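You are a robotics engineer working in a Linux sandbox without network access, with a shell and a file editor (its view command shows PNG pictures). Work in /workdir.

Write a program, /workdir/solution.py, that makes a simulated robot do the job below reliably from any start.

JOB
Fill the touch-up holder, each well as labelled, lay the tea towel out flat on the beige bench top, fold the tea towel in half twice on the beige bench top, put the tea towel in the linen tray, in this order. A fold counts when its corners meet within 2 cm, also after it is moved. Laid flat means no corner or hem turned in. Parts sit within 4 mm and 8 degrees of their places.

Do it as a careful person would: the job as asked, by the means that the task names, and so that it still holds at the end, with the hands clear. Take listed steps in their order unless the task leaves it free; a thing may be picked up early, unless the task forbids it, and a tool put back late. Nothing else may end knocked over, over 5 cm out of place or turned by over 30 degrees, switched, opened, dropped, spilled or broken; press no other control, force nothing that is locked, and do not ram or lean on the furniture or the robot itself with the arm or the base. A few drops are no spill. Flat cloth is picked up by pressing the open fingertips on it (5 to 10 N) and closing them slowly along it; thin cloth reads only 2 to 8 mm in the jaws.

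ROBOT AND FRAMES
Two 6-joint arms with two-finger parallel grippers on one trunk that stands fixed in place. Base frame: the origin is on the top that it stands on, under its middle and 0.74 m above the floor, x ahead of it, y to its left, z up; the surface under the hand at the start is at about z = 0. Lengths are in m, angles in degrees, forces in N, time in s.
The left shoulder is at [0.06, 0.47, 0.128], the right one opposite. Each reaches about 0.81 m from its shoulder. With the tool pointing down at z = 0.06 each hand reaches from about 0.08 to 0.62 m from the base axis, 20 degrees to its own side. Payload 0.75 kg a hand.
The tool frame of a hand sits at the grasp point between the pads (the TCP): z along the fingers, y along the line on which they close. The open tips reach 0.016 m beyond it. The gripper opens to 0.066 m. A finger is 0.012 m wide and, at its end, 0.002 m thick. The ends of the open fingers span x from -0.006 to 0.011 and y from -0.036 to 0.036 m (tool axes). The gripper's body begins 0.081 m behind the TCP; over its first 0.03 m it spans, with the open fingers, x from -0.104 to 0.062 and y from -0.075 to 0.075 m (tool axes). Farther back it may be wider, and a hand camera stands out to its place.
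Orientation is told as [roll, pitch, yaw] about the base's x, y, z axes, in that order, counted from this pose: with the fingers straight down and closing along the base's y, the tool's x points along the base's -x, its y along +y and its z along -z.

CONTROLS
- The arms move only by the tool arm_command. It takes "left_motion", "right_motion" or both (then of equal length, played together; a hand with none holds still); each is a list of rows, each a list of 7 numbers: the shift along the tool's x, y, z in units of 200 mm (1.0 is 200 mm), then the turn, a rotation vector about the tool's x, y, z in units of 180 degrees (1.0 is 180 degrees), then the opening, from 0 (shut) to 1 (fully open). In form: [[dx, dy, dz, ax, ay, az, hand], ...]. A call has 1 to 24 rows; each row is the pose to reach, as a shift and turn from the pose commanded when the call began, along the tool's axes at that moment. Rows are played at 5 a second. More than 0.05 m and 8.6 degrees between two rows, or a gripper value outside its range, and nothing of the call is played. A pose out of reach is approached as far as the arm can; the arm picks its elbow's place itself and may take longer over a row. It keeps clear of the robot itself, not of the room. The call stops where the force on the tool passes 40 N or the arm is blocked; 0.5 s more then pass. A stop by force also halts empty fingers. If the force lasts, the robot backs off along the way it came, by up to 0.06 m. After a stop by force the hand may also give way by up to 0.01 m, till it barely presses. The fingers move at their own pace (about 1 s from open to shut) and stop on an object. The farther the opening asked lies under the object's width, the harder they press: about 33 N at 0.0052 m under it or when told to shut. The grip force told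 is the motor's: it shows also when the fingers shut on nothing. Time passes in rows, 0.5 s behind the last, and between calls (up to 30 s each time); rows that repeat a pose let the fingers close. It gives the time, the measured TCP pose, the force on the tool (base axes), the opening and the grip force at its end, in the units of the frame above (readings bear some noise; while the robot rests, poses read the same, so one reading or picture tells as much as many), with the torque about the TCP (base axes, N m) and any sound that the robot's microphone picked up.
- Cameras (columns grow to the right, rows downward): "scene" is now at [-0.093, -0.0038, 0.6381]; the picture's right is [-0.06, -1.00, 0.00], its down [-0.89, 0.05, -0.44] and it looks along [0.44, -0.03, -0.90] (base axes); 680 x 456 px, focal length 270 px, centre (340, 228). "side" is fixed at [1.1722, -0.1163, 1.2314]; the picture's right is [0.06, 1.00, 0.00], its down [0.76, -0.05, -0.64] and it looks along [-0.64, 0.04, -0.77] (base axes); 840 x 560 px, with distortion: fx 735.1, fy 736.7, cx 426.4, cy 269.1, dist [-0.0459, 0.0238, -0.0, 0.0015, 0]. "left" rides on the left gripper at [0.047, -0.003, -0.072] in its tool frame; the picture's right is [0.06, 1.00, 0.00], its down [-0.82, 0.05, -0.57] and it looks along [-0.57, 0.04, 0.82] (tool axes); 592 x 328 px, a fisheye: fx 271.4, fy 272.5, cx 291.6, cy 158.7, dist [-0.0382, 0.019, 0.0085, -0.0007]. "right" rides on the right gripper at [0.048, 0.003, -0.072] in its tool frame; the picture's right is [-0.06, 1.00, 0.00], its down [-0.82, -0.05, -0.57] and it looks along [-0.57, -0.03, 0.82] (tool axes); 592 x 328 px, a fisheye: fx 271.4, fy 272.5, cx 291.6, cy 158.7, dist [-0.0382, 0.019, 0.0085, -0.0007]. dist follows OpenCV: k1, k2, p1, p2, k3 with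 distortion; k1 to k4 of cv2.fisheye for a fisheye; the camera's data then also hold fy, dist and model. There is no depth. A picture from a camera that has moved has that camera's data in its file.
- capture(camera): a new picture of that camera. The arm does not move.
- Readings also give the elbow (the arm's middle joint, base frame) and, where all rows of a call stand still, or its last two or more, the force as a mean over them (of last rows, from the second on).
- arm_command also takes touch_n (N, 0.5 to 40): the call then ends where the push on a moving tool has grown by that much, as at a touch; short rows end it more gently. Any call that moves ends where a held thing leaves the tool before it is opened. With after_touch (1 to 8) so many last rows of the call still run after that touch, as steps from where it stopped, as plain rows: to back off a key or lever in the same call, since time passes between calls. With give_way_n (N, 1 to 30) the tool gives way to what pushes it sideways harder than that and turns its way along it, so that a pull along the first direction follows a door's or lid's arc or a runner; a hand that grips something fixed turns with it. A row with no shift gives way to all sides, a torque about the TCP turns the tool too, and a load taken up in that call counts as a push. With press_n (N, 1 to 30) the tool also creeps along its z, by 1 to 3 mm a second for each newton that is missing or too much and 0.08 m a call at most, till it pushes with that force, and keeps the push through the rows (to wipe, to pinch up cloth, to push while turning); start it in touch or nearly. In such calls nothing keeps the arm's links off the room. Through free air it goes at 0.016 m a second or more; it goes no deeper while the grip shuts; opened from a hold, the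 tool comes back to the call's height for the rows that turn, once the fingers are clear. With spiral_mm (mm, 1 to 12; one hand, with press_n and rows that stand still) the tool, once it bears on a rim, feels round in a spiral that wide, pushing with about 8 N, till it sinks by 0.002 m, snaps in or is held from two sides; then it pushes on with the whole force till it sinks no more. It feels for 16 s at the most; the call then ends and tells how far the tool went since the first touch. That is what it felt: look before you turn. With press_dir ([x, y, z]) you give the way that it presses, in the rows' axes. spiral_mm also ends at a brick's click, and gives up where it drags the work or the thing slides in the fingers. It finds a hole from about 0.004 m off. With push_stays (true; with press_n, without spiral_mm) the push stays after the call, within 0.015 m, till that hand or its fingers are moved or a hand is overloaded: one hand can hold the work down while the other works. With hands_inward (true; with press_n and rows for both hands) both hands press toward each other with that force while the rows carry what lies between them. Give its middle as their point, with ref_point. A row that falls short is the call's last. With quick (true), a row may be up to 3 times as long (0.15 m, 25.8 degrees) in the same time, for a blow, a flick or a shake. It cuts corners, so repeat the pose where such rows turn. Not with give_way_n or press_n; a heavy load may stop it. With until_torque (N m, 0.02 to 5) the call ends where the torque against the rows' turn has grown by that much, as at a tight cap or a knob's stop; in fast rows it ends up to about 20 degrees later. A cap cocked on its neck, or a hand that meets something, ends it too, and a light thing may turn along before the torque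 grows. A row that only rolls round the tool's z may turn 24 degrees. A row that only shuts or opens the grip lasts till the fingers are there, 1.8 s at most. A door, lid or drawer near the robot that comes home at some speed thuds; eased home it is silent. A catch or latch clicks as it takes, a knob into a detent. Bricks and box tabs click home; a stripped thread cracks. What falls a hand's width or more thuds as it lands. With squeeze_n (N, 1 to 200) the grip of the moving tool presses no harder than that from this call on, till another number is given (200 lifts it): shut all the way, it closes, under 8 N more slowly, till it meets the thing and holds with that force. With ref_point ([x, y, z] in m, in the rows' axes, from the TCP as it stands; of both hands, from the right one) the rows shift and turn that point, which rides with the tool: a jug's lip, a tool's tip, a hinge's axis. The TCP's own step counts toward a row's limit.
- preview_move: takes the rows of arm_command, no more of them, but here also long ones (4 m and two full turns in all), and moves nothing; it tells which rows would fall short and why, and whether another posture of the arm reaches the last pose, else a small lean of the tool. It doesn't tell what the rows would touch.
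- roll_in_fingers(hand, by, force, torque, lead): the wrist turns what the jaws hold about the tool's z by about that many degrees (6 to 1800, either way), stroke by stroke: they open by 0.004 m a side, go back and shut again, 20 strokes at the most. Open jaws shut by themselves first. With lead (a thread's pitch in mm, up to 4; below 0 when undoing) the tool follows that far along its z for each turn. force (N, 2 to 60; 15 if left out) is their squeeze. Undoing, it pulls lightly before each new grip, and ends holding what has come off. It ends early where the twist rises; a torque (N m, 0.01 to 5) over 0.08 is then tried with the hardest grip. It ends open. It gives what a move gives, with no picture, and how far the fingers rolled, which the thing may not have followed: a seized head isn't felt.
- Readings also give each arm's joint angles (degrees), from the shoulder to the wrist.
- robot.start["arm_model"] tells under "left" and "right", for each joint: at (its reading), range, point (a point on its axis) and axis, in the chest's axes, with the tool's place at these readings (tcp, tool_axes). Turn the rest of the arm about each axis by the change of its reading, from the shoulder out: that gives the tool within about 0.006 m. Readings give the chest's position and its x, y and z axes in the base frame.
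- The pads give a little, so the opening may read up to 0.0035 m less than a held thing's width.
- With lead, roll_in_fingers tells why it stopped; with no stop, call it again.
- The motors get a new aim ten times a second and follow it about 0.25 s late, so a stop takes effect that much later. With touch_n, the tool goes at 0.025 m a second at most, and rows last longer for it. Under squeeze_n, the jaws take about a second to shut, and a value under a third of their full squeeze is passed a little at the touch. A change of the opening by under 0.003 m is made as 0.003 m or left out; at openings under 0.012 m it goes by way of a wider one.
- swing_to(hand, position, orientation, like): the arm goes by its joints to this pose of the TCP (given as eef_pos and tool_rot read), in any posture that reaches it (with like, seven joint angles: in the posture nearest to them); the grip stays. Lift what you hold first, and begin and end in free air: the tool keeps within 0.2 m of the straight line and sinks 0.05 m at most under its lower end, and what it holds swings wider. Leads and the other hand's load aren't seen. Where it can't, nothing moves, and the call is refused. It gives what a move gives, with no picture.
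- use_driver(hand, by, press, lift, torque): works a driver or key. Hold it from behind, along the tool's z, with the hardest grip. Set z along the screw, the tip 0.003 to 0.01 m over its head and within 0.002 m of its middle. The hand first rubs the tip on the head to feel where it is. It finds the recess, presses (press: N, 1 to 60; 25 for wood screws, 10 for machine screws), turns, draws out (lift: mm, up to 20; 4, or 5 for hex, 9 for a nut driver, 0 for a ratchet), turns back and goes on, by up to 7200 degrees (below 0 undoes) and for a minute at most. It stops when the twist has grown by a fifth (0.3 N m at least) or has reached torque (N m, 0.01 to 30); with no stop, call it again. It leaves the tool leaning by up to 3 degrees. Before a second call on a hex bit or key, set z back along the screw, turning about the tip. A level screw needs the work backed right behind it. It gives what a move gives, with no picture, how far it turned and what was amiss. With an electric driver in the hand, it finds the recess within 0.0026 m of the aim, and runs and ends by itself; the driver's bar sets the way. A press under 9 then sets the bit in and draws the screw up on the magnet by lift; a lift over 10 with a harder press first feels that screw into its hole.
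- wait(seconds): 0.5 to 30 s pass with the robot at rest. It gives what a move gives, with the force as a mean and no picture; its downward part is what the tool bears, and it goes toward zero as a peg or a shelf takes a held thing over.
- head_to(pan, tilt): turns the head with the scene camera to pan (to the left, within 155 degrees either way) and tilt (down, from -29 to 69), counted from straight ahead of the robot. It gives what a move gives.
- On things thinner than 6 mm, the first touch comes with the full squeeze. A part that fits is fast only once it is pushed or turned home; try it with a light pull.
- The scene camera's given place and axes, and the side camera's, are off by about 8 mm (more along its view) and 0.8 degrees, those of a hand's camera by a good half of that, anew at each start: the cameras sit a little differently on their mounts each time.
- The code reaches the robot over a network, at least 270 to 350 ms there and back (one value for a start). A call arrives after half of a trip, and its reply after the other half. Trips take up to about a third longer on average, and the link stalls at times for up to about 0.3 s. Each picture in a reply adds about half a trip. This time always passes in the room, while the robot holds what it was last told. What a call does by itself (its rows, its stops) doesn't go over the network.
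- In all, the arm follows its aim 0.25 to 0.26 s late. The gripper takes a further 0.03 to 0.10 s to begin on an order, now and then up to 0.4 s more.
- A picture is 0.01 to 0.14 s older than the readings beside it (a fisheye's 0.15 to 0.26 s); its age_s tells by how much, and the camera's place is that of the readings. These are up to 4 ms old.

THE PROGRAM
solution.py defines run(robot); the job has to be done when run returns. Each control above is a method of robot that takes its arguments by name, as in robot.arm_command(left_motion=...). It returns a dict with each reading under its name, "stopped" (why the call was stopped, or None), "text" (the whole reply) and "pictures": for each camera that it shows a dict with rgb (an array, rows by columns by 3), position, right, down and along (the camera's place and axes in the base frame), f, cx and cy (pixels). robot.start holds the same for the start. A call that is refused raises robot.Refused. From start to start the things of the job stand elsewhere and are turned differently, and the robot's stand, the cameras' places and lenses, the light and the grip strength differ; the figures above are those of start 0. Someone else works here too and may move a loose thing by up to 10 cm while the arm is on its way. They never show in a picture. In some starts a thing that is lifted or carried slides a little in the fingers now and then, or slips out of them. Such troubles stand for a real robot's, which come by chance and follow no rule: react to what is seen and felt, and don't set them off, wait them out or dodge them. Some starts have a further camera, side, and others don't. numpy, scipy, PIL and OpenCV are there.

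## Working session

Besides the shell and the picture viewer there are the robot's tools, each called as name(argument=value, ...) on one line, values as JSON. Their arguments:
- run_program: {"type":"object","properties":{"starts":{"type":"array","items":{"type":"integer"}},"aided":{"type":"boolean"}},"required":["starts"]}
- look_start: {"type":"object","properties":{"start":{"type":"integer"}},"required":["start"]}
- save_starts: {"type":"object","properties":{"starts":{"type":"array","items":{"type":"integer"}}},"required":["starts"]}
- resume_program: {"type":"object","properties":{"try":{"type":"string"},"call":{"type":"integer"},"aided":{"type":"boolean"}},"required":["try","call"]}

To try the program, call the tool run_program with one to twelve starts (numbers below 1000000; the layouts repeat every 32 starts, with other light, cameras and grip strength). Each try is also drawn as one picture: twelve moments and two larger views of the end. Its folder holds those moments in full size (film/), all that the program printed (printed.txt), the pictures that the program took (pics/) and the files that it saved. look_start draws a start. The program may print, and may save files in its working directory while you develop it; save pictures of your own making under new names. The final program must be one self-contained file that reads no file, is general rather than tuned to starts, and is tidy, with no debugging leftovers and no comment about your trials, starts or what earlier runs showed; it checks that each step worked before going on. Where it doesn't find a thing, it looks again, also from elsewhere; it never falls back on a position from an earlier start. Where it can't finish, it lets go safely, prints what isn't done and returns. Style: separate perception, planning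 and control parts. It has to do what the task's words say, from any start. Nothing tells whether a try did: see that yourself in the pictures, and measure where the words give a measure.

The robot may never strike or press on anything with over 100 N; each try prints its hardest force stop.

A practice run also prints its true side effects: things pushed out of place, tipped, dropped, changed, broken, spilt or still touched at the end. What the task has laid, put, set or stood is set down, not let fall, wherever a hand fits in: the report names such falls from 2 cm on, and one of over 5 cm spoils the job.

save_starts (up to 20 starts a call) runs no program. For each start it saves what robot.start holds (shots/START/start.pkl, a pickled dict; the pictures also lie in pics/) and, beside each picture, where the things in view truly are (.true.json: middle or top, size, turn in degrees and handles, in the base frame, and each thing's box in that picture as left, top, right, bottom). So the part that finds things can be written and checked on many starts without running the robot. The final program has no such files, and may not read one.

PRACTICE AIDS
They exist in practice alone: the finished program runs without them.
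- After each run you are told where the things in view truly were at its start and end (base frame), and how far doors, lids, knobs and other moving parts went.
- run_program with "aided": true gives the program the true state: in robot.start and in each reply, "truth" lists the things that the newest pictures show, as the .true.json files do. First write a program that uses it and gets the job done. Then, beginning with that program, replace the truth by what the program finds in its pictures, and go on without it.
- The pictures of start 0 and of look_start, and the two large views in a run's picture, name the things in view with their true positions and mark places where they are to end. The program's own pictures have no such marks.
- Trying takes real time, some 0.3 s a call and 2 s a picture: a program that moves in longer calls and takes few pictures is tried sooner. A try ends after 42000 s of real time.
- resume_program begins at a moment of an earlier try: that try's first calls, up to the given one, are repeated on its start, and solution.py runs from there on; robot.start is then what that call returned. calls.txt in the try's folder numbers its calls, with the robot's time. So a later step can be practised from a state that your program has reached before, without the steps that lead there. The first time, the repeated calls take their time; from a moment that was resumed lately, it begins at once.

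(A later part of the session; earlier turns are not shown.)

View /workdir/tmp/m0.png

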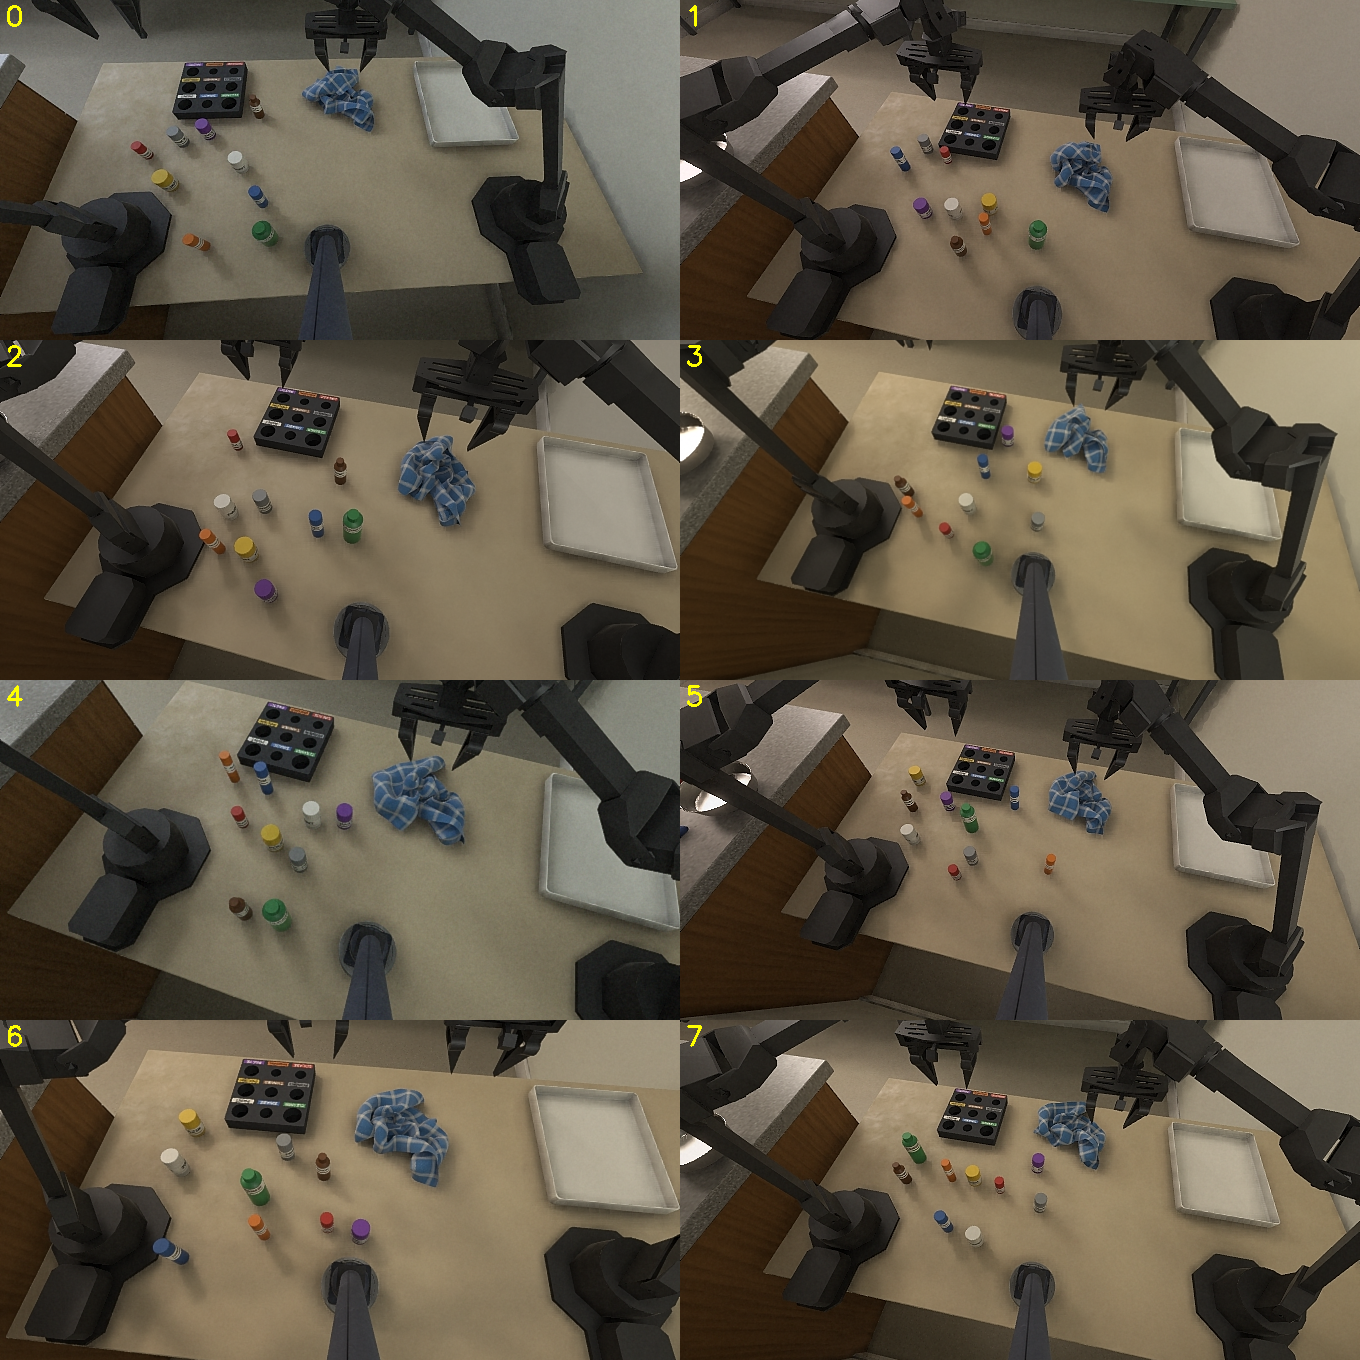

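```bash
cd /workdir; python3 - <<'E'
import json,glob,pickle,numpy as np,cv2
names=['cleaner bottle', 'swab tube', 'cavity paint pot', 'primer pot', 'thinner bottle', 'polish jar', 'grease pot', 'brush tube', 'sanding paste pot']
allp=[]
for s in range(32):
    th={}
    for f in glob.glob(f'/workdir/shots/{s}/pics/*.true.json'):
        for t in json.load(open(f))['things']: th[t['name']]=t
    st=pickle.load(open(f'/workdir/shots/{s}/start.pkl','rb'))
    P=np.array([th[n]['centre'][:2] for n in names if n in th])
    D=np.linalg.norm(P[:,None]-P[None],axis=2)+np.eye(len(P))
    r=np.linalg.norm(P-[0.06,0.47],axis=1)
    sizes=set((n,tuple(th[n]['size']),th[n]['tilt']) for n in names if n in th)
    if s==0: s0=sizes
    print(s,len(P),'mind %.3f'%D.min(),'x %.3f..%.3f y %.3f..%.3f r %.3f..%.3f'%(P[:,0].min(),P[:,0].max(),P[:,1].min(),P[:,1].max(),r.min(),r.max()),'post %.3f'%np.linalg.norm(P,axis=1).min(), sizes-s0, st['pictures']['scene']['f'],st['pictures']['left']['f'],st['pictures']['scene']['rgb'].shape,st['pictures']['left']['rgb'].shape,[n for n in th if n not in names+['touch-up holder','linen tray','beige bench top','tea towel','tray']])
# holder crops
ims=[]
for s in range(32):
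    st=pickle.load(open(f'/workdir/shots/{s}/start.pkl','rb'))
    th={t['name']:t for t in json.load(open(f'/workdir/shots/{s}/pics/000_side.true.json'))['things']}
    if 'touch-up holder' not in th: ims.append(np.zeros((160,190,3),np.uint8)); continue
    l,t,r,b=th['touch-up holder']['box']
    ims.append(cv2.resize(st['pictures']['side']['rgb'][max(t,0):b,max(l,0):r,::-1],(190,160),interpolation=cv2.INTER_CUBIC))
cv2.imwrite('tmp/h.png',np.vstack([np.hstack(ims[i:i+8]) for i in range(0,32,8)]))
E
```

```text
0 9 mind 0.070 x 0.024..0.389 y 0.133..0.461 r 0.148..0.438 post 0.138 set() 269.9 271.4 (456, 680, 3) (328, 592, 3) []
1 9 mind 0.061 x 0.100..0.376 y 0.025..0.436 r 0.189..0.456 post 0.160 set() 271.3 271.4 (456, 680, 3) (328, 592, 3) []
2 9 mind 0.067 x 0.027..0.365 y 0.060..0.402 r 0.145..0.441 post 0.194 set() 306.7 271.4 (456, 680, 3) (328, 592, 3) []
3 9 mind 0.070 x 0.020..0.368 y 0.013..0.367 r 0.136..0.472 post 0.121 set() 260.6 271.4 (456, 680, 3) (328, 592, 3) []
4 9 mind 0.068 x 0.001..0.287 y 0.121..0.401 r 0.185..0.398 post 0.170 set() 329.6 271.4 (456, 680, 3) (328, 592, 3) []
5 9 mind 0.060 x 0.107..0.396 y -0.008..0.464 r 0.148..0.493 post 0.179 set() 255.7 271.4 (456, 680, 3) (328, 592, 3) []
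6 9 mind 0.066 x 0.026..0.317 y -0.012..0.382 r 0.152..0.484 post 0.103 set() 327.7 271.4 (456, 680, 3) (328, 592, 3) []
7 9 mind 0.066 x 0.083..0.325 y 0.013..0.396 r 0.172..0.506 post 0.176 set() 257.1 271.4 (456, 680, 3) (328, 592, 3) []
8 9 mind 0.056 x 0.044..0.285 y 0.065..0.392 r 0.171..0.409 post 0.134 set() 318.5 271.4 (456, 680, 3) (328, 592, 3) []
9 9 mind 0.057 x 0.047..0.425 y -0.014..0.413 r 0.137..0.538 post 0.117 set() 336.2 271.4 (456, 680, 3) (328, 592, 3) []
10 9 mind 0.069 x 0.095..0.367 y 0.078..0.372 r 0.162..0.466 post 0.197 set() 314.9 271.4 (456, 680, 3) (328, 592, 3) []
11 9 mind 0.068 x 0.053..0.371 y 0.046..0.443 r 0.146..0.495 post 0.231 set() 280.5 271.4 (456, 680, 3) (328, 592, 3) []
12 9 mind 0.080 x 0.044..0.297 y 0.006..0.464 r 0.125..0.519 post 0.178 set() 333.9 271.4 (456, 680, 3) (328, 592, 3) []
13 9 mind 0.059 x 0.124..0.308 y 0.020..0.450 r 0.169..0.514 post 0.173 set() 332.7 271.4 (456, 680, 3) (328, 592, 3) []
14 9 mind 0.082 x 0.035..0.320 y 0.040..0.489 r 0.164..0.464 post 0.207 set() 272.5 271.4 (456, 680, 3) (328, 592, 3) []
15 9 mind 0.075 x 0.077..0.378 y -0.020..0.326 r 0.145..0.504 post 0.178 set() 273.1 271.4 (456, 680, 3) (328, 592, 3) []
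16 9 mind 0.072 x 0.071..0.343 y 0.006..0.469 r 0.145..0.477 post 0.172 set() 263.2 271.4 (456, 680, 3) (328, 592, 3) []
17 9 mind 0.084 x 0.083..0.359 y 0.039..0.435 r 0.149..0.476 post 0.173 set() 333.1 271.4 (456, 680, 3) (328, 592, 3) []
18 9 mind 0.080 x 0.090..0.428 y -0.019..0.422 r 0.151..0.515 post 0.127 set() 272.3 271.4 (456, 680, 3) (328, 592, 3) []
19 9 mind 0.061 x 0.067..0.247 y 0.004..0.390 r 0.171..0.494 post 0.126 set() 316.6 271.4 (456, 680, 3) (328, 592, 3) []
20 9 mind 0.079 x 0.125..0.325 y -0.067..0.392 r 0.206..0.561 post 0.172 set() 311.0 271.4 (456, 680, 3) (328, 592, 3) []
21 9 mind 0.069 x 0.043..0.475 y 0.069..0.399 r 0.133..0.543 post 0.152 set() 276.9 271.4 (456, 680, 3) (328, 592, 3) []
22 9 mind 0.071 x 0.051..0.356 y 0.091..0.454 r 0.185..0.451 post 0.172 set() 304.4 271.4 (456, 680, 3) (328, 592, 3) []
23 9 mind 0.065 x 0.075..0.335 y 0.000..0.411 r 0.162..0.545 post 0.151 set() 325.7 271.4 (456, 680, 3) (328, 592, 3) []
24 9 mind 0.065 x 0.154..0.400 y 0.017..0.458 r 0.126..0.481 post 0.156 set() 253.7 271.4 (456, 680, 3) (328, 592, 3) []
25 9 mind 0.066 x 0.072..0.330 y 0.003..0.341 r 0.151..0.497 post 0.107 set() 286.9 271.4 (456, 680, 3) (328, 592, 3) []
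26 9 mind 0.063 x 0.003..0.332 y -0.022..0.300 r 0.191..0.516 post 0.126 set() 278.9 271.4 (456, 680, 3) (328, 592, 3) []
27 9 mind 0.069 x 0.000..0.305 y 0.008..0.358 r 0.133..0.485 post 0.206 set() 304.3 271.4 (456, 680, 3) (328, 592, 3) []
28 9 mind 0.055 x 0.038..0.379 y -0.013..0.417 r 0.156..0.485 post 0.106 set() 261.5 271.4 (456, 680, 3) (328, 592, 3) []
29 9 mind 0.085 x -0.005..0.392 y 0.049..0.314 r 0.169..0.496 post 0.095 set() 299.5 271.4 (456, 680, 3) (328, 592, 3) []
30 9 mind 0.067 x 0.109..0.314 y 0.032..0.454 r 0.145..0.487 post 0.228 set() 289.2 271.4 (456, 680, 3) (328, 592, 3) []
31 9 mind 0.060 x 0.061..0.438 y 0.055..0.466 r 0.199..0.520 post 0.115 set() 292.7 271.4 (456, 680, 3) (328, 592, 3) []
```

View /workdir/tmp/h.png

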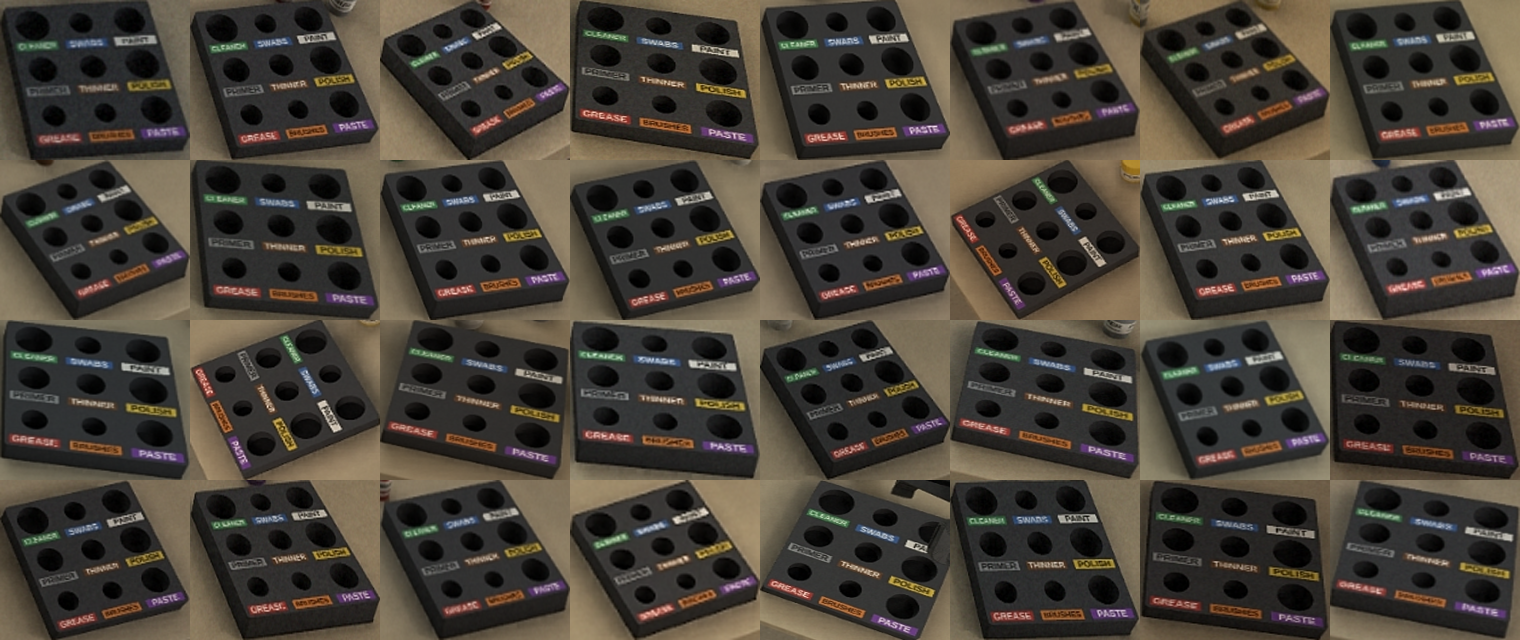

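```bash
cd /workdir; cat > solution.py <<'E'
import numpy as np, time, os, pickle
from scipy.spatial.transform import Rotation as Rot
R0=np.diag([-1.,1.,-1.])
def rot(rpy): return Rot.from_euler('xyz',rpy,degrees=True).as_matrix()@R0
class Arm:
    def __init__(s,robot,side):
        s.r=robot; s.side=side
        s.p=np.array(robot.start[side+'_eef_pos']); s.R=rot(robot.start[side+'_tool_rot']); s.g=1.0
    def go(s,p=None,R=None,g=None,step=0.04,hold=0,**kw):
        p=s.p if p is None else np.array(p,float); R=s.R if R is None else R; g=s.g if g is None else g
        d=s.R.T@(p-s.p); rv=Rot.from_matrix(s.R.T@R).as_rotvec(degrees=True)
        n=int(max(1,np.ceil(np.linalg.norm(d)/step),np.ceil(np.linalg.norm(rv)/8)))
        rows=[list(d*(i+1)/n/0.2)+list(rv*(i+1)/n/180)+[g] for i in range(n)]
        rows+= [rows[-1]]*hold
        t=time.time()
        o=s.r.arm_command(**{s.side+'_motion':rows},**kw)
        s.p,s.R,s.g=p,R,g
        m=np.array(o[s.side+'_eef_pos'])
        print(s.side,'cmd',p.round(4),'err',((m-p)*1000).round(1),o[s.side+'_tool_rot'],'F',o[s.side+'_contact_force'],'gap',o[s.side+'_finger_gap'],o[s.side+'_grip_force'],'stop',o['stopped'],'t',o['t'],'real %.1f'%(time.time()-t),list(o.get('pictures',{})))
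        return o
def run(robot):
    print(os.getcwd(), [a for a in dir(robot) if not a.startswith('_')])
    L=Arm(robot,'left'); Rr=Arm(robot,'right')
    o=L.go([0.45,0.32,0.2],rot([0,0,0]))
    print(o['text']); print(o.keys())
    t=time.time(); o=robot.capture(camera='left'); print(o['text'],time.time()-t)
    o=L.go([0.47,0.32,0.12]); robot.capture(camera='left')
    o=L.go([0.47,0.32,0.08]); robot.capture(camera='left')
    o=L.go(g=0.5,hold=3); robot.capture(camera='left')
    o=L.go(g=0.0,hold=5); robot.capture(camera='left')
    o=L.go([0.3,0.4,0.25],g=1)
    o=robot.head_to(pan=-10,tilt=55); print(o['text'])
    tw=[t for t in robot.start['truth'] if t['name']=='tea towel'][0]; print(tw)
    c=np.array(tw['own_corners'][1])
    print(robot.preview_move(right_motion=[[0,0,0.5,0,0,0,1],[-2,0,0.5,0,0,0,1]])['text'])
    Rr.go([c[0]+0.02,c[1]+0.01,0.1],rot([0,0,0])); robot.capture(camera='right')
    o=Rr.go([c[0]+0.02,c[1]+0.01,0.04]); robot.capture(camera='right')
    o=Rr.go([c[0]+0.02,c[1]+0.01,0.0],touch_n=5,step=0.005); print(o['text'])
    o=Rr.go(hold=2)
    o=Rr.go(g=0,hold=6); robot.capture(camera='right')
    o=Rr.go(Rr.p+[0,0,0.2]); robot.capture(camera='scene')
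    o=Rr.go([0.33,-0.15,0.42]); o=robot.capture(camera='scene'); robot.capture(camera='side')
    print([t for t in o['truth'] if t['name']=='tea towel'])
E
```

```text
(no output)
```

run_program(starts=[0], aided=true)

```text
start 0: the program ran to its end; ended at 33 s after 26 calls; force stops 0; side effects: tk towel is still touched; picture: runs/003_start0/film.png
truly, at the start (base frame, m): cleaner bottle middle [0.035, 0.133, 0.053], turned -175.0 degrees; swab tube middle [0.122, 0.154, 0.043], turned -133.0 degrees; cavity paint pot middle [0.221, 0.215, 0.03], turned 92.0 degrees; primer pot middle [0.304, 0.379, 0.03], turned -76.0 degrees; thinner bottle middle [0.389, 0.181, 0.04], turned 47.0 degrees; polish jar middle [0.181, 0.385, 0.028], turned 116.0 degrees; grease pot middle [0.268, 0.461, 0.028], turned -78.0 degrees; brush tube middle [0.024, 0.278, 0.043], turned 170.0 degrees; sanding paste pot middle [0.326, 0.313, 0.028], turned -26.0 degrees; tea towel middle [0.434, -0.061, 0.021], its own corners [[0.446, -0.108, 0.002], [0.314, -0.132, 0.01], [0.495, 0.01, 0.03], [0.559, -0.116, 0.001]], 22% lying open; beige bench top top [0.26, -0.02, 0.0], turned 90.0 degrees; tray top [0.41, -0.415, 0.004], turned 90.0 degrees; touch-up holder middle [0.475, 0.32, 0.016], turned 90.0 degrees; linen tray middle [0.41, -0.415, 0.015], turned 90.0 degrees
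truly, at the end (base frame, m): cleaner bottle middle [0.035, 0.133, 0.053], turned -175.0 degrees; swab tube middle [0.122, 0.154, 0.043], turned -133.0 degrees; cavity paint pot middle [0.221, 0.215, 0.03], turned 92.0 degrees; primer pot middle [0.304, 0.379, 0.03], turned -76.0 degrees; thinner bottle middle [0.389, 0.181, 0.04], turned 47.0 degrees; polish jar middle [0.181, 0.385, 0.028], turned 116.0 degrees; grease pot middle [0.268, 0.461, 0.028], turned -78.0 degrees; brush tube middle [0.024, 0.278, 0.043], turned 170.0 degrees; sanding paste pot middle [0.326, 0.313, 0.028], turned -26.0 degrees; tea towel middle [0.364, -0.133, 0.119], its own corners [[0.35, -0.137, 0.088], [0.322, -0.143, 0.357], [0.373, -0.012, 0.001], [0.442, -0.19, 0.001]], 18% lying open; beige bench top top [0.26, -0.02, 0.0], turned 90.0 degrees; tray top [0.41, -0.415, 0.004], turned 90.0 degrees; touch-up holder middle [0.475, 0.32, 0.016], turned 90.0 degrees; linen tray middle [0.41, -0.415, 0.015], turned 90.0 degrees
ld fall short: row 2 (row 2: the arm is stretched; short by 0.298 m and 0.0 degrees; no clear posture reaches the last pose from here)
right cmd [ 0.334 -0.122  0.1  ] err [-1.3  2.  -6.2] [-1.0, 0.8, 0.0] F [4.4, 5.3, 0.0] gap 0.066 0.1 stop None t 17.5 real 0.9 []
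right cmd [ 0.334 -0.122  0.04 ] err [ 0.4  1.7 10.9] [0.7, -0.6, 0.0] F [1.4, 0.3, 2.1] gap 0.066 0.1 stop None t 19.4 real 0.8 []
right cmd [ 0.334 -0.122  0.   ] err [ 2.1  2.9 15.6] [0.8, -0.6, 0.0] F [1.7, 1.9, 2.7] gap 0.0658 0.1 stop stopped in row 8 (right hand): the force on the tool changed by as much as was asked; the commanded pose now lies on the row's line, as far along as the tool got t 22.5 real 1.9 []
t: 22.5
left_eef_pos: [0.3018, 0.3982, 0.2473]
left_tool_rot: [-0.1, 0.6, -0.1]
left_contact_force: [0.4, 1.2, -1.1]
left_ft_torque: [-0.07, -0.08, 0.02]
left_finger_gap: 0.066
left_grip_force: 0.2
left_joint angles: [16.3, -19.7, 0.0, 106.6, 0.3, 93.8, 16.3]
left_elbow: [0.0171, 0.4829, 0.431]
right_eef_pos: [0.3361, -0.1191, 0.0156]
right_tool_rot: [0.8, -0.6, 0.0]
right_contact_force: [1.7, 1.9, 2.7]
right_ft_torque: [-0.11, 0.03, 0.04]
right_finger_gap: 0.0658
right_grip_force: 0.1
right_joint angles: [51.8, 26.3, 0.0, 94.9, 0.0, 57.9, 51.8]
right_elbow: [0.1749, -0.3231, 0.3711]
right joints allow a turn about the tool's z of: [120.0, -220.0]
chest position: [0.0001, 0.0001, 0.1282]
chest axes: [[1.0, 0.0, 0.0], [0.0, 1.0, 0.0], [0.0, 0.0, 1.0]]
head pan, tilt: [-9.9, 55.1]
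stopped in row 8 (right hand): the force on the tool changed by as much as was asked; the commanded pose now lies on the row's line, as far along as the tool got
right cmd [ 0.334 -0.122  0.   ] err [ 0.2  1.5 15.6] [0.4, -0.1, -0.1] F [0.0, -0.2, -0.5] gap 0.066 0.1 stop None t 24.0 real 0.9 []
right cmd [ 0.334 -0.122  0.   ] err [ 0.3  1.5 15.7] [0.3, -0.1, -0.1] F [-1.4, -0.6, -0.4] gap 0.0016 32.7 stop None t 27.5 real 5.1 []
right cmd [ 0.334 -0.122  0.2  ] err [-0.7  0.7  0.9] [-0.9, 1.0, 0.0] F [-0.2, 0.9, -3.5] gap 0.0016 33.6 stop None t 29.9 real 3.9 []
right cmd [ 0.33 -0.15  0.42] err [ -2.2   9.3 -67.2] [0.6, -0.4, -0.3] F [-5.0, -5.1, -6.2] gap 0.0016 33.1 stop None t 32.1 real 3.8 []
[{'name': 'tea towel', 'centre': [0.365, -0.135, 0.119], 'corners': [[0.282, -0.18, 0.067], [0.442, -0.19, 0.001], [0.444, -0.086, 0.052], [0.373, -0.012, 0.001]], 'top_z': 0.361, 'own_corners': [[0.357, -0.126, 0.089], [0.322, -0.143, 0.357], [0.373, -0.012, 0.001], [0.442, -0.19, 0.001]], 'lies_open': 0.18}]
```

```bash
cd /workdir; ls runs/003_start0 runs/003_start0/*/; head -c 5000 runs/003_start0/printed.txt; cut -c1-200 runs/003_start0/calls.txt | head -30; cd runs/003_start0/pics; python3 - <<'E'
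import cv2,glob,numpy as np
fs=sorted(glob.glob('*_left.png'))[1:]+sorted(glob.glob('*_right.png'))[1:]
print(fs)
ims=[cv2.imread(f) for f in fs]
while len(ims)%2: ims.append(ims[0]*0)
cv2.imwrite('/workdir/tmp/a.png',np.vstack([np.hstack(ims[i:i+2]) for i in range(0,len(ims),2)]))
E
```

```text
runs/003_start0:
calls.txt
film
film.png
pics
printed.txt
solution.py

runs/003_start0/film/:
00_0s.png
01_6s.png
02_6s.png
03_11s.png
04_18s.png
05_24s.png
06_24s.png
07_30s.png
08_30s.png
09_32s.png
10_32s.png
11_33s.png

runs/003_start0/pics/:
000_left.json
000_left.png
000_right.json
000_right.png
000_scene.json
000_scene.png
000_side.json
000_side.png
002_left.json
002_left.png
004_left.json
004_left.png
007_left.json
007_left.png
009_left.json
009_left.png
012_left.json
012_left.png
018_right.json
018_right.png
020_right.json
020_right.png
025_right.json
025_right.png
028_scene.json
028_scene.png
030_scene.json
030_scene.png
031_side.json
031_side.png
/workdir/runs/003_start0 ['Refused', 'start']
left cmd [0.45 0.32 0.2 ] err [-2.8 -0.1  2. ] [0.3, 0.5, 0.0] F [-4.5, 2.8, -1.7] gap 0.066 0.1 stop None t 1.7 real 1.0 []
t: 1.7
left_eef_pos: [0.4472, 0.3199, 0.202]
left_tool_rot: [0.3, 0.5, 0.0]
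left_contact_force: [-4.5, 2.8, -1.7]
left_ft_torque: [0.05, 0.13, -0.01]
left_finger_gap: 0.066
left_grip_force: 0.1
left_joint angles: [21.2, 11.3, 0.0, 80.3, -0.1, 88.9, 21.1]
left_elbow: [0.169, 0.427, 0.41]
right_eef_pos: [0.3507, -0.0512, 0.2185]
right_tool_rot: [-0.7, 0.4, 0.0]
right_contact_force: [-1.1, -1.5, -1.5]
right_ft_torque: [-0.01, -0.01, 0.01]
right_finger_gap: 0.066
right_grip_force: 0.0
right_joint angles: [55.2, 35.9, 0.0, 38.2, 0.0, 106.7, 55.1]
right_elbow: [0.188, -0.2859, 0.3361]
left joints allow a turn about the tool's z of: [190.0, -150.0]
chest position: [0.0001, 0.0001, 0.1282]
chest axes: [[1.0, 0.0, 0.0], [0.0, 1.0, 0.0], [0.0, 0.0, 1.0]]
head pan, tilt: [-3.2, 63.6]
dict_keys(['stopped', 'text', 't', 'left_eef_pos', 'left_tool_rot', 'left_contact_force', 'left_ft_torque', 'left_finger_gap', 'left_grip_force', 'left_joint angles', 'left_elbow', 'right_eef_pos', 'right_tool_rot', 'right_contact_force', 'right_ft_torque', 'right_finger_gap', 'right_grip_force', 'right_joint angles', 'right_elbow', "left joints allow a turn about the tool's z of", 'chest position', 'chest axes', 'head pan, tilt', 'truth', 'pictures'])
taken 0.7407090663909912
left cmd [0.47 0.32 0.12] err [ 2.1 -0.8  8.1] [-0.1, -0.4, -0.1] F [1.2, -0.1, 2.4] gap 0.066 0.1 stop None t 3.7 real 0.9 []
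left cmd [0.47 0.32 0.08] err [ 3.3 -0.9  8.3] [0.0, -0.3, -0.1] F [0.8, 0.5, 2.0] gap 0.066 0.1 stop None t 5.5 real 0.7 []
left cmd [0.47 0.32 0.08] err [ 3.1 -1.8  4.6] [-0.3, -0.4, 0.0] F [1.6, -0.8, 1.9] gap 0.033 0.0 stop None t 8.1 real 1.1 []
left cmd [0.47 0.32 0.08] err [ 2.3 -2.1  4. ] [-0.2, -0.3, 0.0] F [-0.3, 0.1, 1.1] gap 0.0 25.1 stop None t 11.1 real 1.3 []
left cmd [0.3  0.4  0.25] err [ 4.  -2.9 -2.6] [-0.1, 0.3, -0.1] F [2.9, -1.6, 1.1] gap 0.066 0.1 stop None t 13.8 real 1.3 []
t: 15.3
left_eef_pos: [0.303, 0.3977, 0.2476]
left_tool_rot: [-0.1, 0.5, -0.1]
left_contact_force: [3.9, -1.8, 1.4]
left_ft_torque: [0.02, -0.11, -0.03]
left_finger_gap: 0.066
left_grip_force: 0.1
left_joint angles: [16.4, -19.6, 0.0, 106.4, 0.2, 93.7, 16.3]
left_elbow: [0.0171, 0.4829, 0.431]
right_eef_pos: [0.3511, -0.0511, 0.2188]
right_tool_rot: [-0.6, 0.4, 0.0]
right_contact_force: [0.3, 0.8, 0.0]
right_ft_torque: [-0.01, -0.02, 0.0]
right_finger_gap: 0.066
right_grip_force: 0.0
right_joint angles: [55.2, 35.9, 0.0, 38.1, 0.0, 106.7, 55.1]
right_elbow: [0.188, -0.2859, 0.3361]
chest position: [0.0001, 0.0001, 0.1282]
chest axes: [[1.0, 0.0, 0.0], [0.0, 1.0, 0.0], [0.0, 0.0, 1.0]]
head pan, tilt: [-9.8, 55.1]
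{'name': 'tea towel', 'centre': [0.434, -0.061, 0.021], 'corners': [[0.314, -0.132, 0.01], [0.432, -0.151, 0.018], [0.562, -0.065, 0.009], [0.45, 0.058, 0.014]], 'top_z': 0.068, 'own_corners': [[0.446, -0.108, 0.002], [0.314, -0.132, 0.01], [0.495, 0.01, 0.03], [0.559, -0.116, 0.001]], 'lies_open': 0.22}
right hand would fall short: row 2 (row 2: the arm is stretched; short by 0.298 m and 0.0 degrees; no clear posture reaches the last pose from here)
right cmd [ 0.334 -0.122  0.1  ] err [-1.3  2.  -6.2] [-1.0, 0.8, 0.0] F [4.4, 5.3, 0.0] gap 0.066 0.1 stop None t 17.5 real 0.9 []
right cmd [ 0.334 -0.122  0.04 ] err [ 0.4  1.7 10.9] [0.7, -0.6, 0.0] F [1.4, 0.3, 2.1] gap 0.066 0.1 stop None t 19.4 real 0.8 []
right cmd [ 0.334 -0.122  0.   ] err [ 2.1  2.9 15.6] [0.8, -0.6, 0.0] F [1.7, 1.9, 2.7] gap 0.0658 0.1 stop stopped in row 8 (right hand): the force on the tool changed by as much as was asked; the commanded pose now lies on the row's line, as far along as the tool got t 22.5 real 1.9 []
t: 22.5
left_eef_pos: [0.3018, 0.3982, 0.2473]
left_tool_rot: [-0.1, 0.6, -0.1]
left_contact_force: [0.4, 1.2, -1.1]
left_ft_torque: [-0.07, -0.08, 0.02]
left_finger_gap: 0.066
left_grip_force: 0.2
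left_joint angles: [16.3, -19.7, 0.0, 106.6, 0.3, 93.8, 16.3]
left_elbow: [0.0171, 0.4829, 0.431]
right_eef_pos: [0.3361, -0.1191, 0.0156]
right_tool_rot: [0.8, -0.6, 0.0]
right_contact_force: [1.7, 1.9, 2.7]
right_ft_torque: [-0.11, 0.03, 0.04]
right_finger_gap: 0.0658
right_grip_force: 0.1
right_joint angles: [51.8, 26.3, 0.0, 94.9, 0.0, 57.9, 51.8]
right_elbow: [0.1749, -0.3231, 0.3711]
right joints allow a turn about the tool's z of: [120.0, -220.0]
chest position: [0.0001, 0.0001, 0.1282]
chest axes: [[1.0, 0.0, 0.0], [0.0, 1.0, 0.0], [0.0, 0.0, 1.0]]
head pan, tilt: [-9.9, 55.1]
stopped in row 8 (right hand): the force on the tool changed by as much as was asked; the commanded pose now lies on the row's line, as far along as the tool got
right cmd [ 0.334 -0.122  0.   ] err [ 0.2  1.5 15.6] [0.4, -0.1, -0.1] F [0.0, -0.2, -0.5] gap 0.066 0.1 stop None t 24.0 real 0.9 []
right cmd [ 0.334 -0.122  0.   ] err [ 0.3  1.5 15.7] [0.3, -0.1, -0.1] F [-1.4, -0.6, -0.4] gap 0.0016 32.7 stop1 1.7 s arm_command
2 2.0 s capture
3 3.7 s arm_command
4 4.2 s capture
5 5.5 s arm_command
6 5.8 s capture
7 8.1 s arm_command
8 8.4 s capture
9 11.1 s arm_command
10 11.4 s capture
11 13.8 s arm_command
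12 15.3 s head_to
13 15.8 s preview_move
14 17.5 s arm_command
15 17.9 s capture
16 19.4 s arm_command
17 19.7 s capture
18 22.5 s arm_command
19 24.0 s arm_command
20 27.5 s arm_command
21 27.8 s capture
22 29.9 s arm_command
23 30.2 s capture
24 32.1 s arm_command
25 32.5 s capture
26 33.1 s capture
['002_left.png', '004_left.png', '007_left.png', '009_left.png', '012_left.png', '018_right.png', '020_right.png', '025_right.png']
```

View /workdir/tmp/a.png

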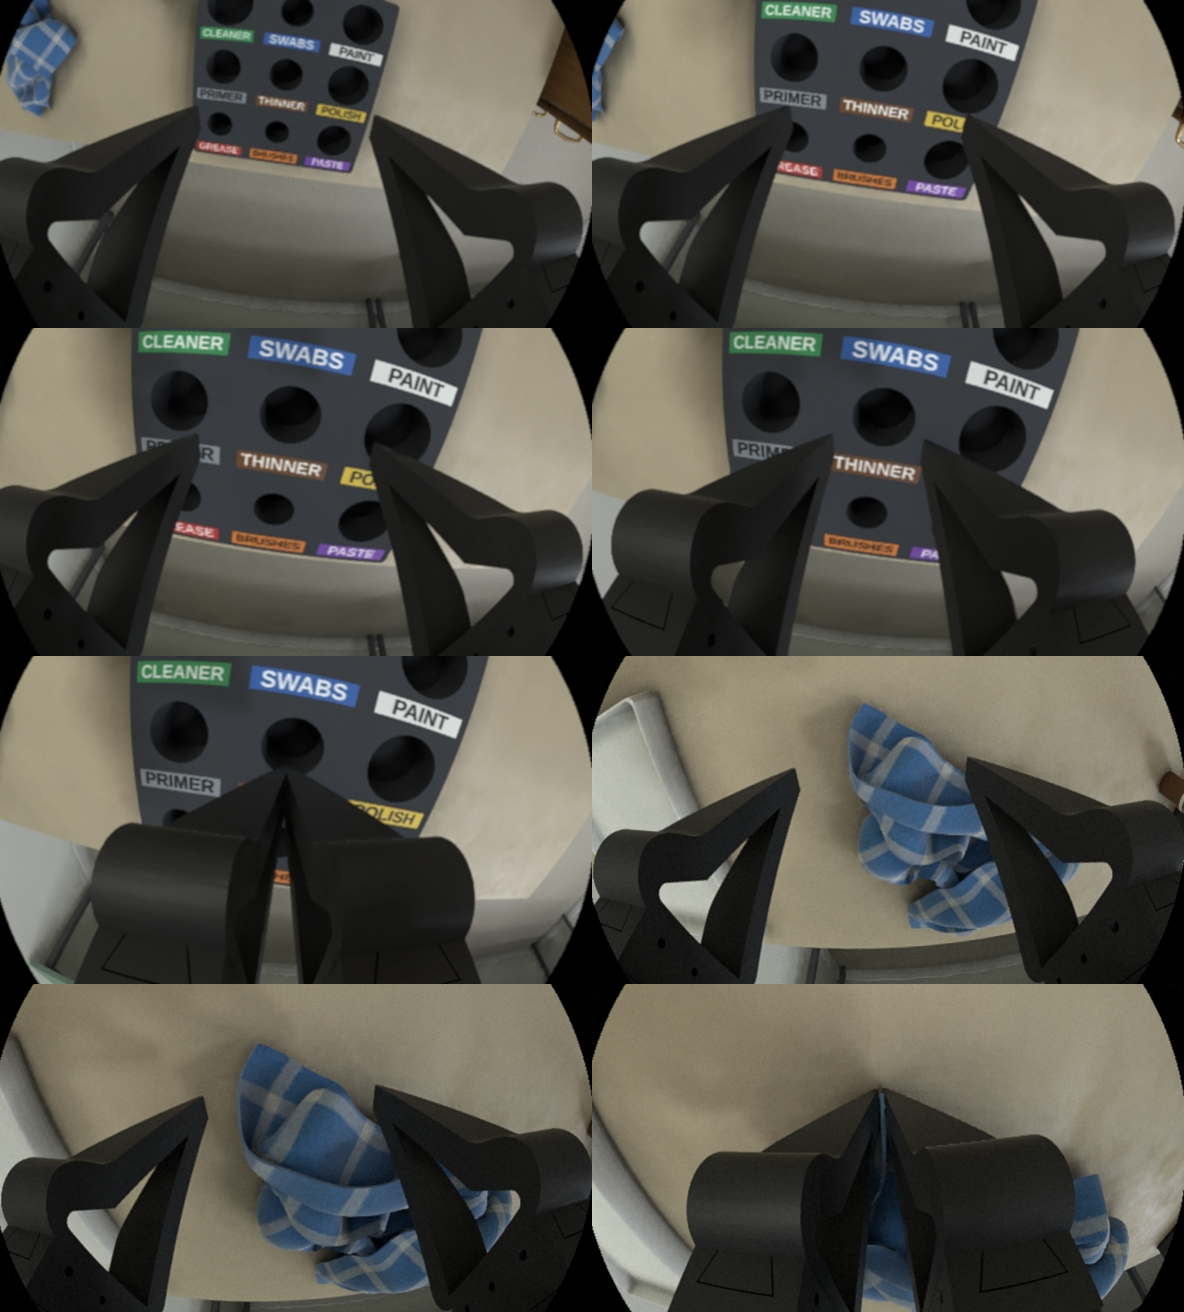

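View /workdir/runs/003_start0/film.png

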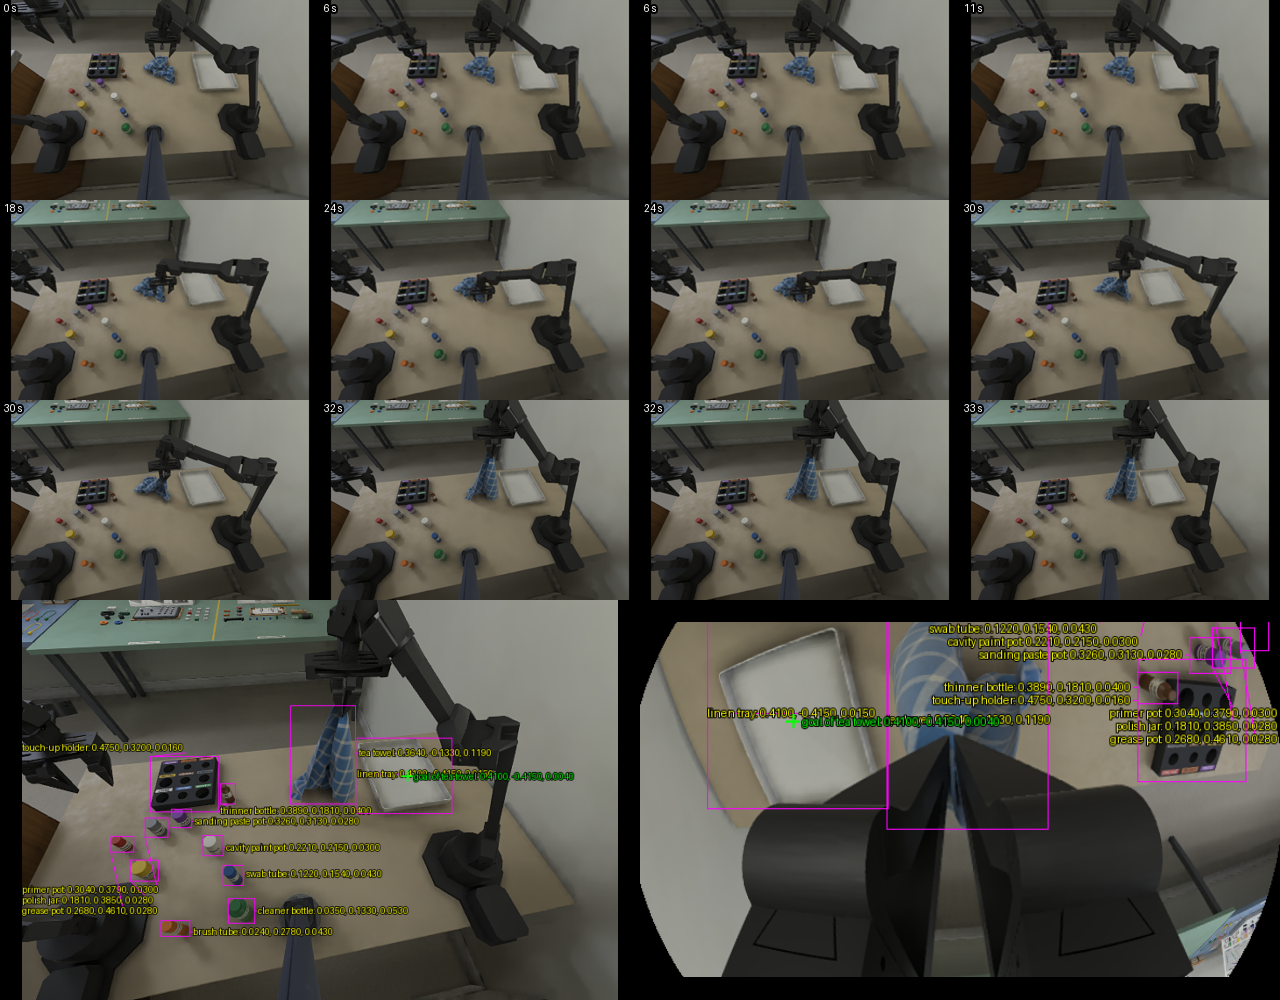

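```bash
cd /workdir; mkdir -p dev; cat > dev/base.py <<'E'
import numpy as np, time, os, pickle
from scipy.spatial.transform import Rotation as Rot
np.set_printoptions(suppress=True,precision=4,linewidth=200)
R0=np.diag([-1.,1.,-1.])
def rot(rpy): return Rot.from_euler('xyz',rpy,degrees=True).as_matrix()@R0
LOG=[]
class Arm:
    def __init__(s,robot,side):
        s.r=robot; s.side=side
        s.p=np.array(robot.start[side+'_eef_pos']); s.R=rot(robot.start[side+'_tool_rot']); s.g=robot.start[side+'_finger_gap']/0.066
        s.g=min(max(s.g,0),1)
        s.o=robot.start
    def go(s,p=None,R=None,g=None,step=0.04,hold=0,**kw):
        p=s.p if p is None else np.array(p,float); R=s.R if R is None else R; g=s.g if g is None else g
        d=s.R.T@(p-s.p); rv=Rot.from_matrix(s.R.T@R).as_rotvec(degrees=True)
        n=int(max(1,np.ceil(np.linalg.norm(d)/step),np.ceil(np.linalg.norm(rv)/8)))
        rows=[list(d*(i+1)/n/0.2)+list(rv*(i+1)/n/180)+[g] for i in range(n)]
        rows+= [rows[-1]]*hold
        t=time.time()
        o=s.r.arm_command(**{s.side+'_motion':rows},**kw)
        s.p,s.R,s.g=p,R,g
        m=np.array(o[s.side+'_eef_pos'])
        if o['stopped']: s.p=m
        s.o=o
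        print(s.side,'cmd',p.round(4),'err',((m-p)*1000).round(1),o[s.side+'_tool_rot'],'F',o[s.side+'_contact_force'],'gap',o[s.side+'_finger_gap'],o[s.side+'_grip_force'],'stop',o['stopped'],'t',o['t'],'real %.1f'%(time.time()-t))
        return o
    def snap(s):
        o=s.r.capture(camera=s.side)
        LOG.append(dict(side=s.side,cmd=(s.p.copy(),s.R.copy()),o={k:v for k,v in s.o.items() if k!='pictures'},cap=o))
        return o
E
cat > solution.py <<'E'
import sys; sys.path.insert(0,'/workdir/dev')
from base import *
def run(robot):
    L=Arm(robot,'left'); Rr=Arm(robot,'right')
    th={t['name']:t for t in robot.start['truth']}
    h=np.array(th['touch-up holder']['centre']); h[2]=0
    Rr.go([0.3,-0.35,0.25],rot([0,0,0]))
    rng=np.random.default_rng(1)
    L.go(h+[-0.03,0,0.2],rot([0,0,0])); L.snap()
    robot.wait(seconds=2); L.snap()
    for d in ([0,0.04,0],[0,-0.04,0],[0,-0.04,0],[0,0.04,0],[0.04,0,0],[-0.04,0,0],[-0.04,0,0],[0.04,0,0],[0,0,-0.04],[0,0,0.04]):
        L.go(L.p+d,hold=2); L.snap()
    for yaw in (30,60,30,0,-30,-60,-90,-30,0):
        L.go(h+[-0.02,0,0.17],rot([0,0,yaw]),hold=2); L.snap()
    for i in range(14):
        L.go(h+[rng.uniform(-0.06,0.04),rng.uniform(-0.06,0.06),rng.uniform(0.13,0.2)],rot([rng.uniform(-15,15),rng.uniform(-10,25),rng.uniform(-60,40)]),hold=2); L.snap()
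    L.go(h+[-0.02,0,0.16],rot([0,0,0]),hold=2)
    print('small steps')
    for ax in range(3):
        for sgn in (1,-1):
            for k in range(4):
                d=np.zeros(3); d[ax]=0.002*sgn
                L.go(L.p+d)
    L.go(L.p+[0,0,-0.04]); 
    for k in range(4):
        o=robot.wait(seconds=1); print((np.array(o['left_eef_pos'])-L.p)*1000)
    for k in range(4): L.go(hold=2)
    pickle.dump((th,LOG),open('log.pkl','wb'))
E
```

```text
(no output)
```

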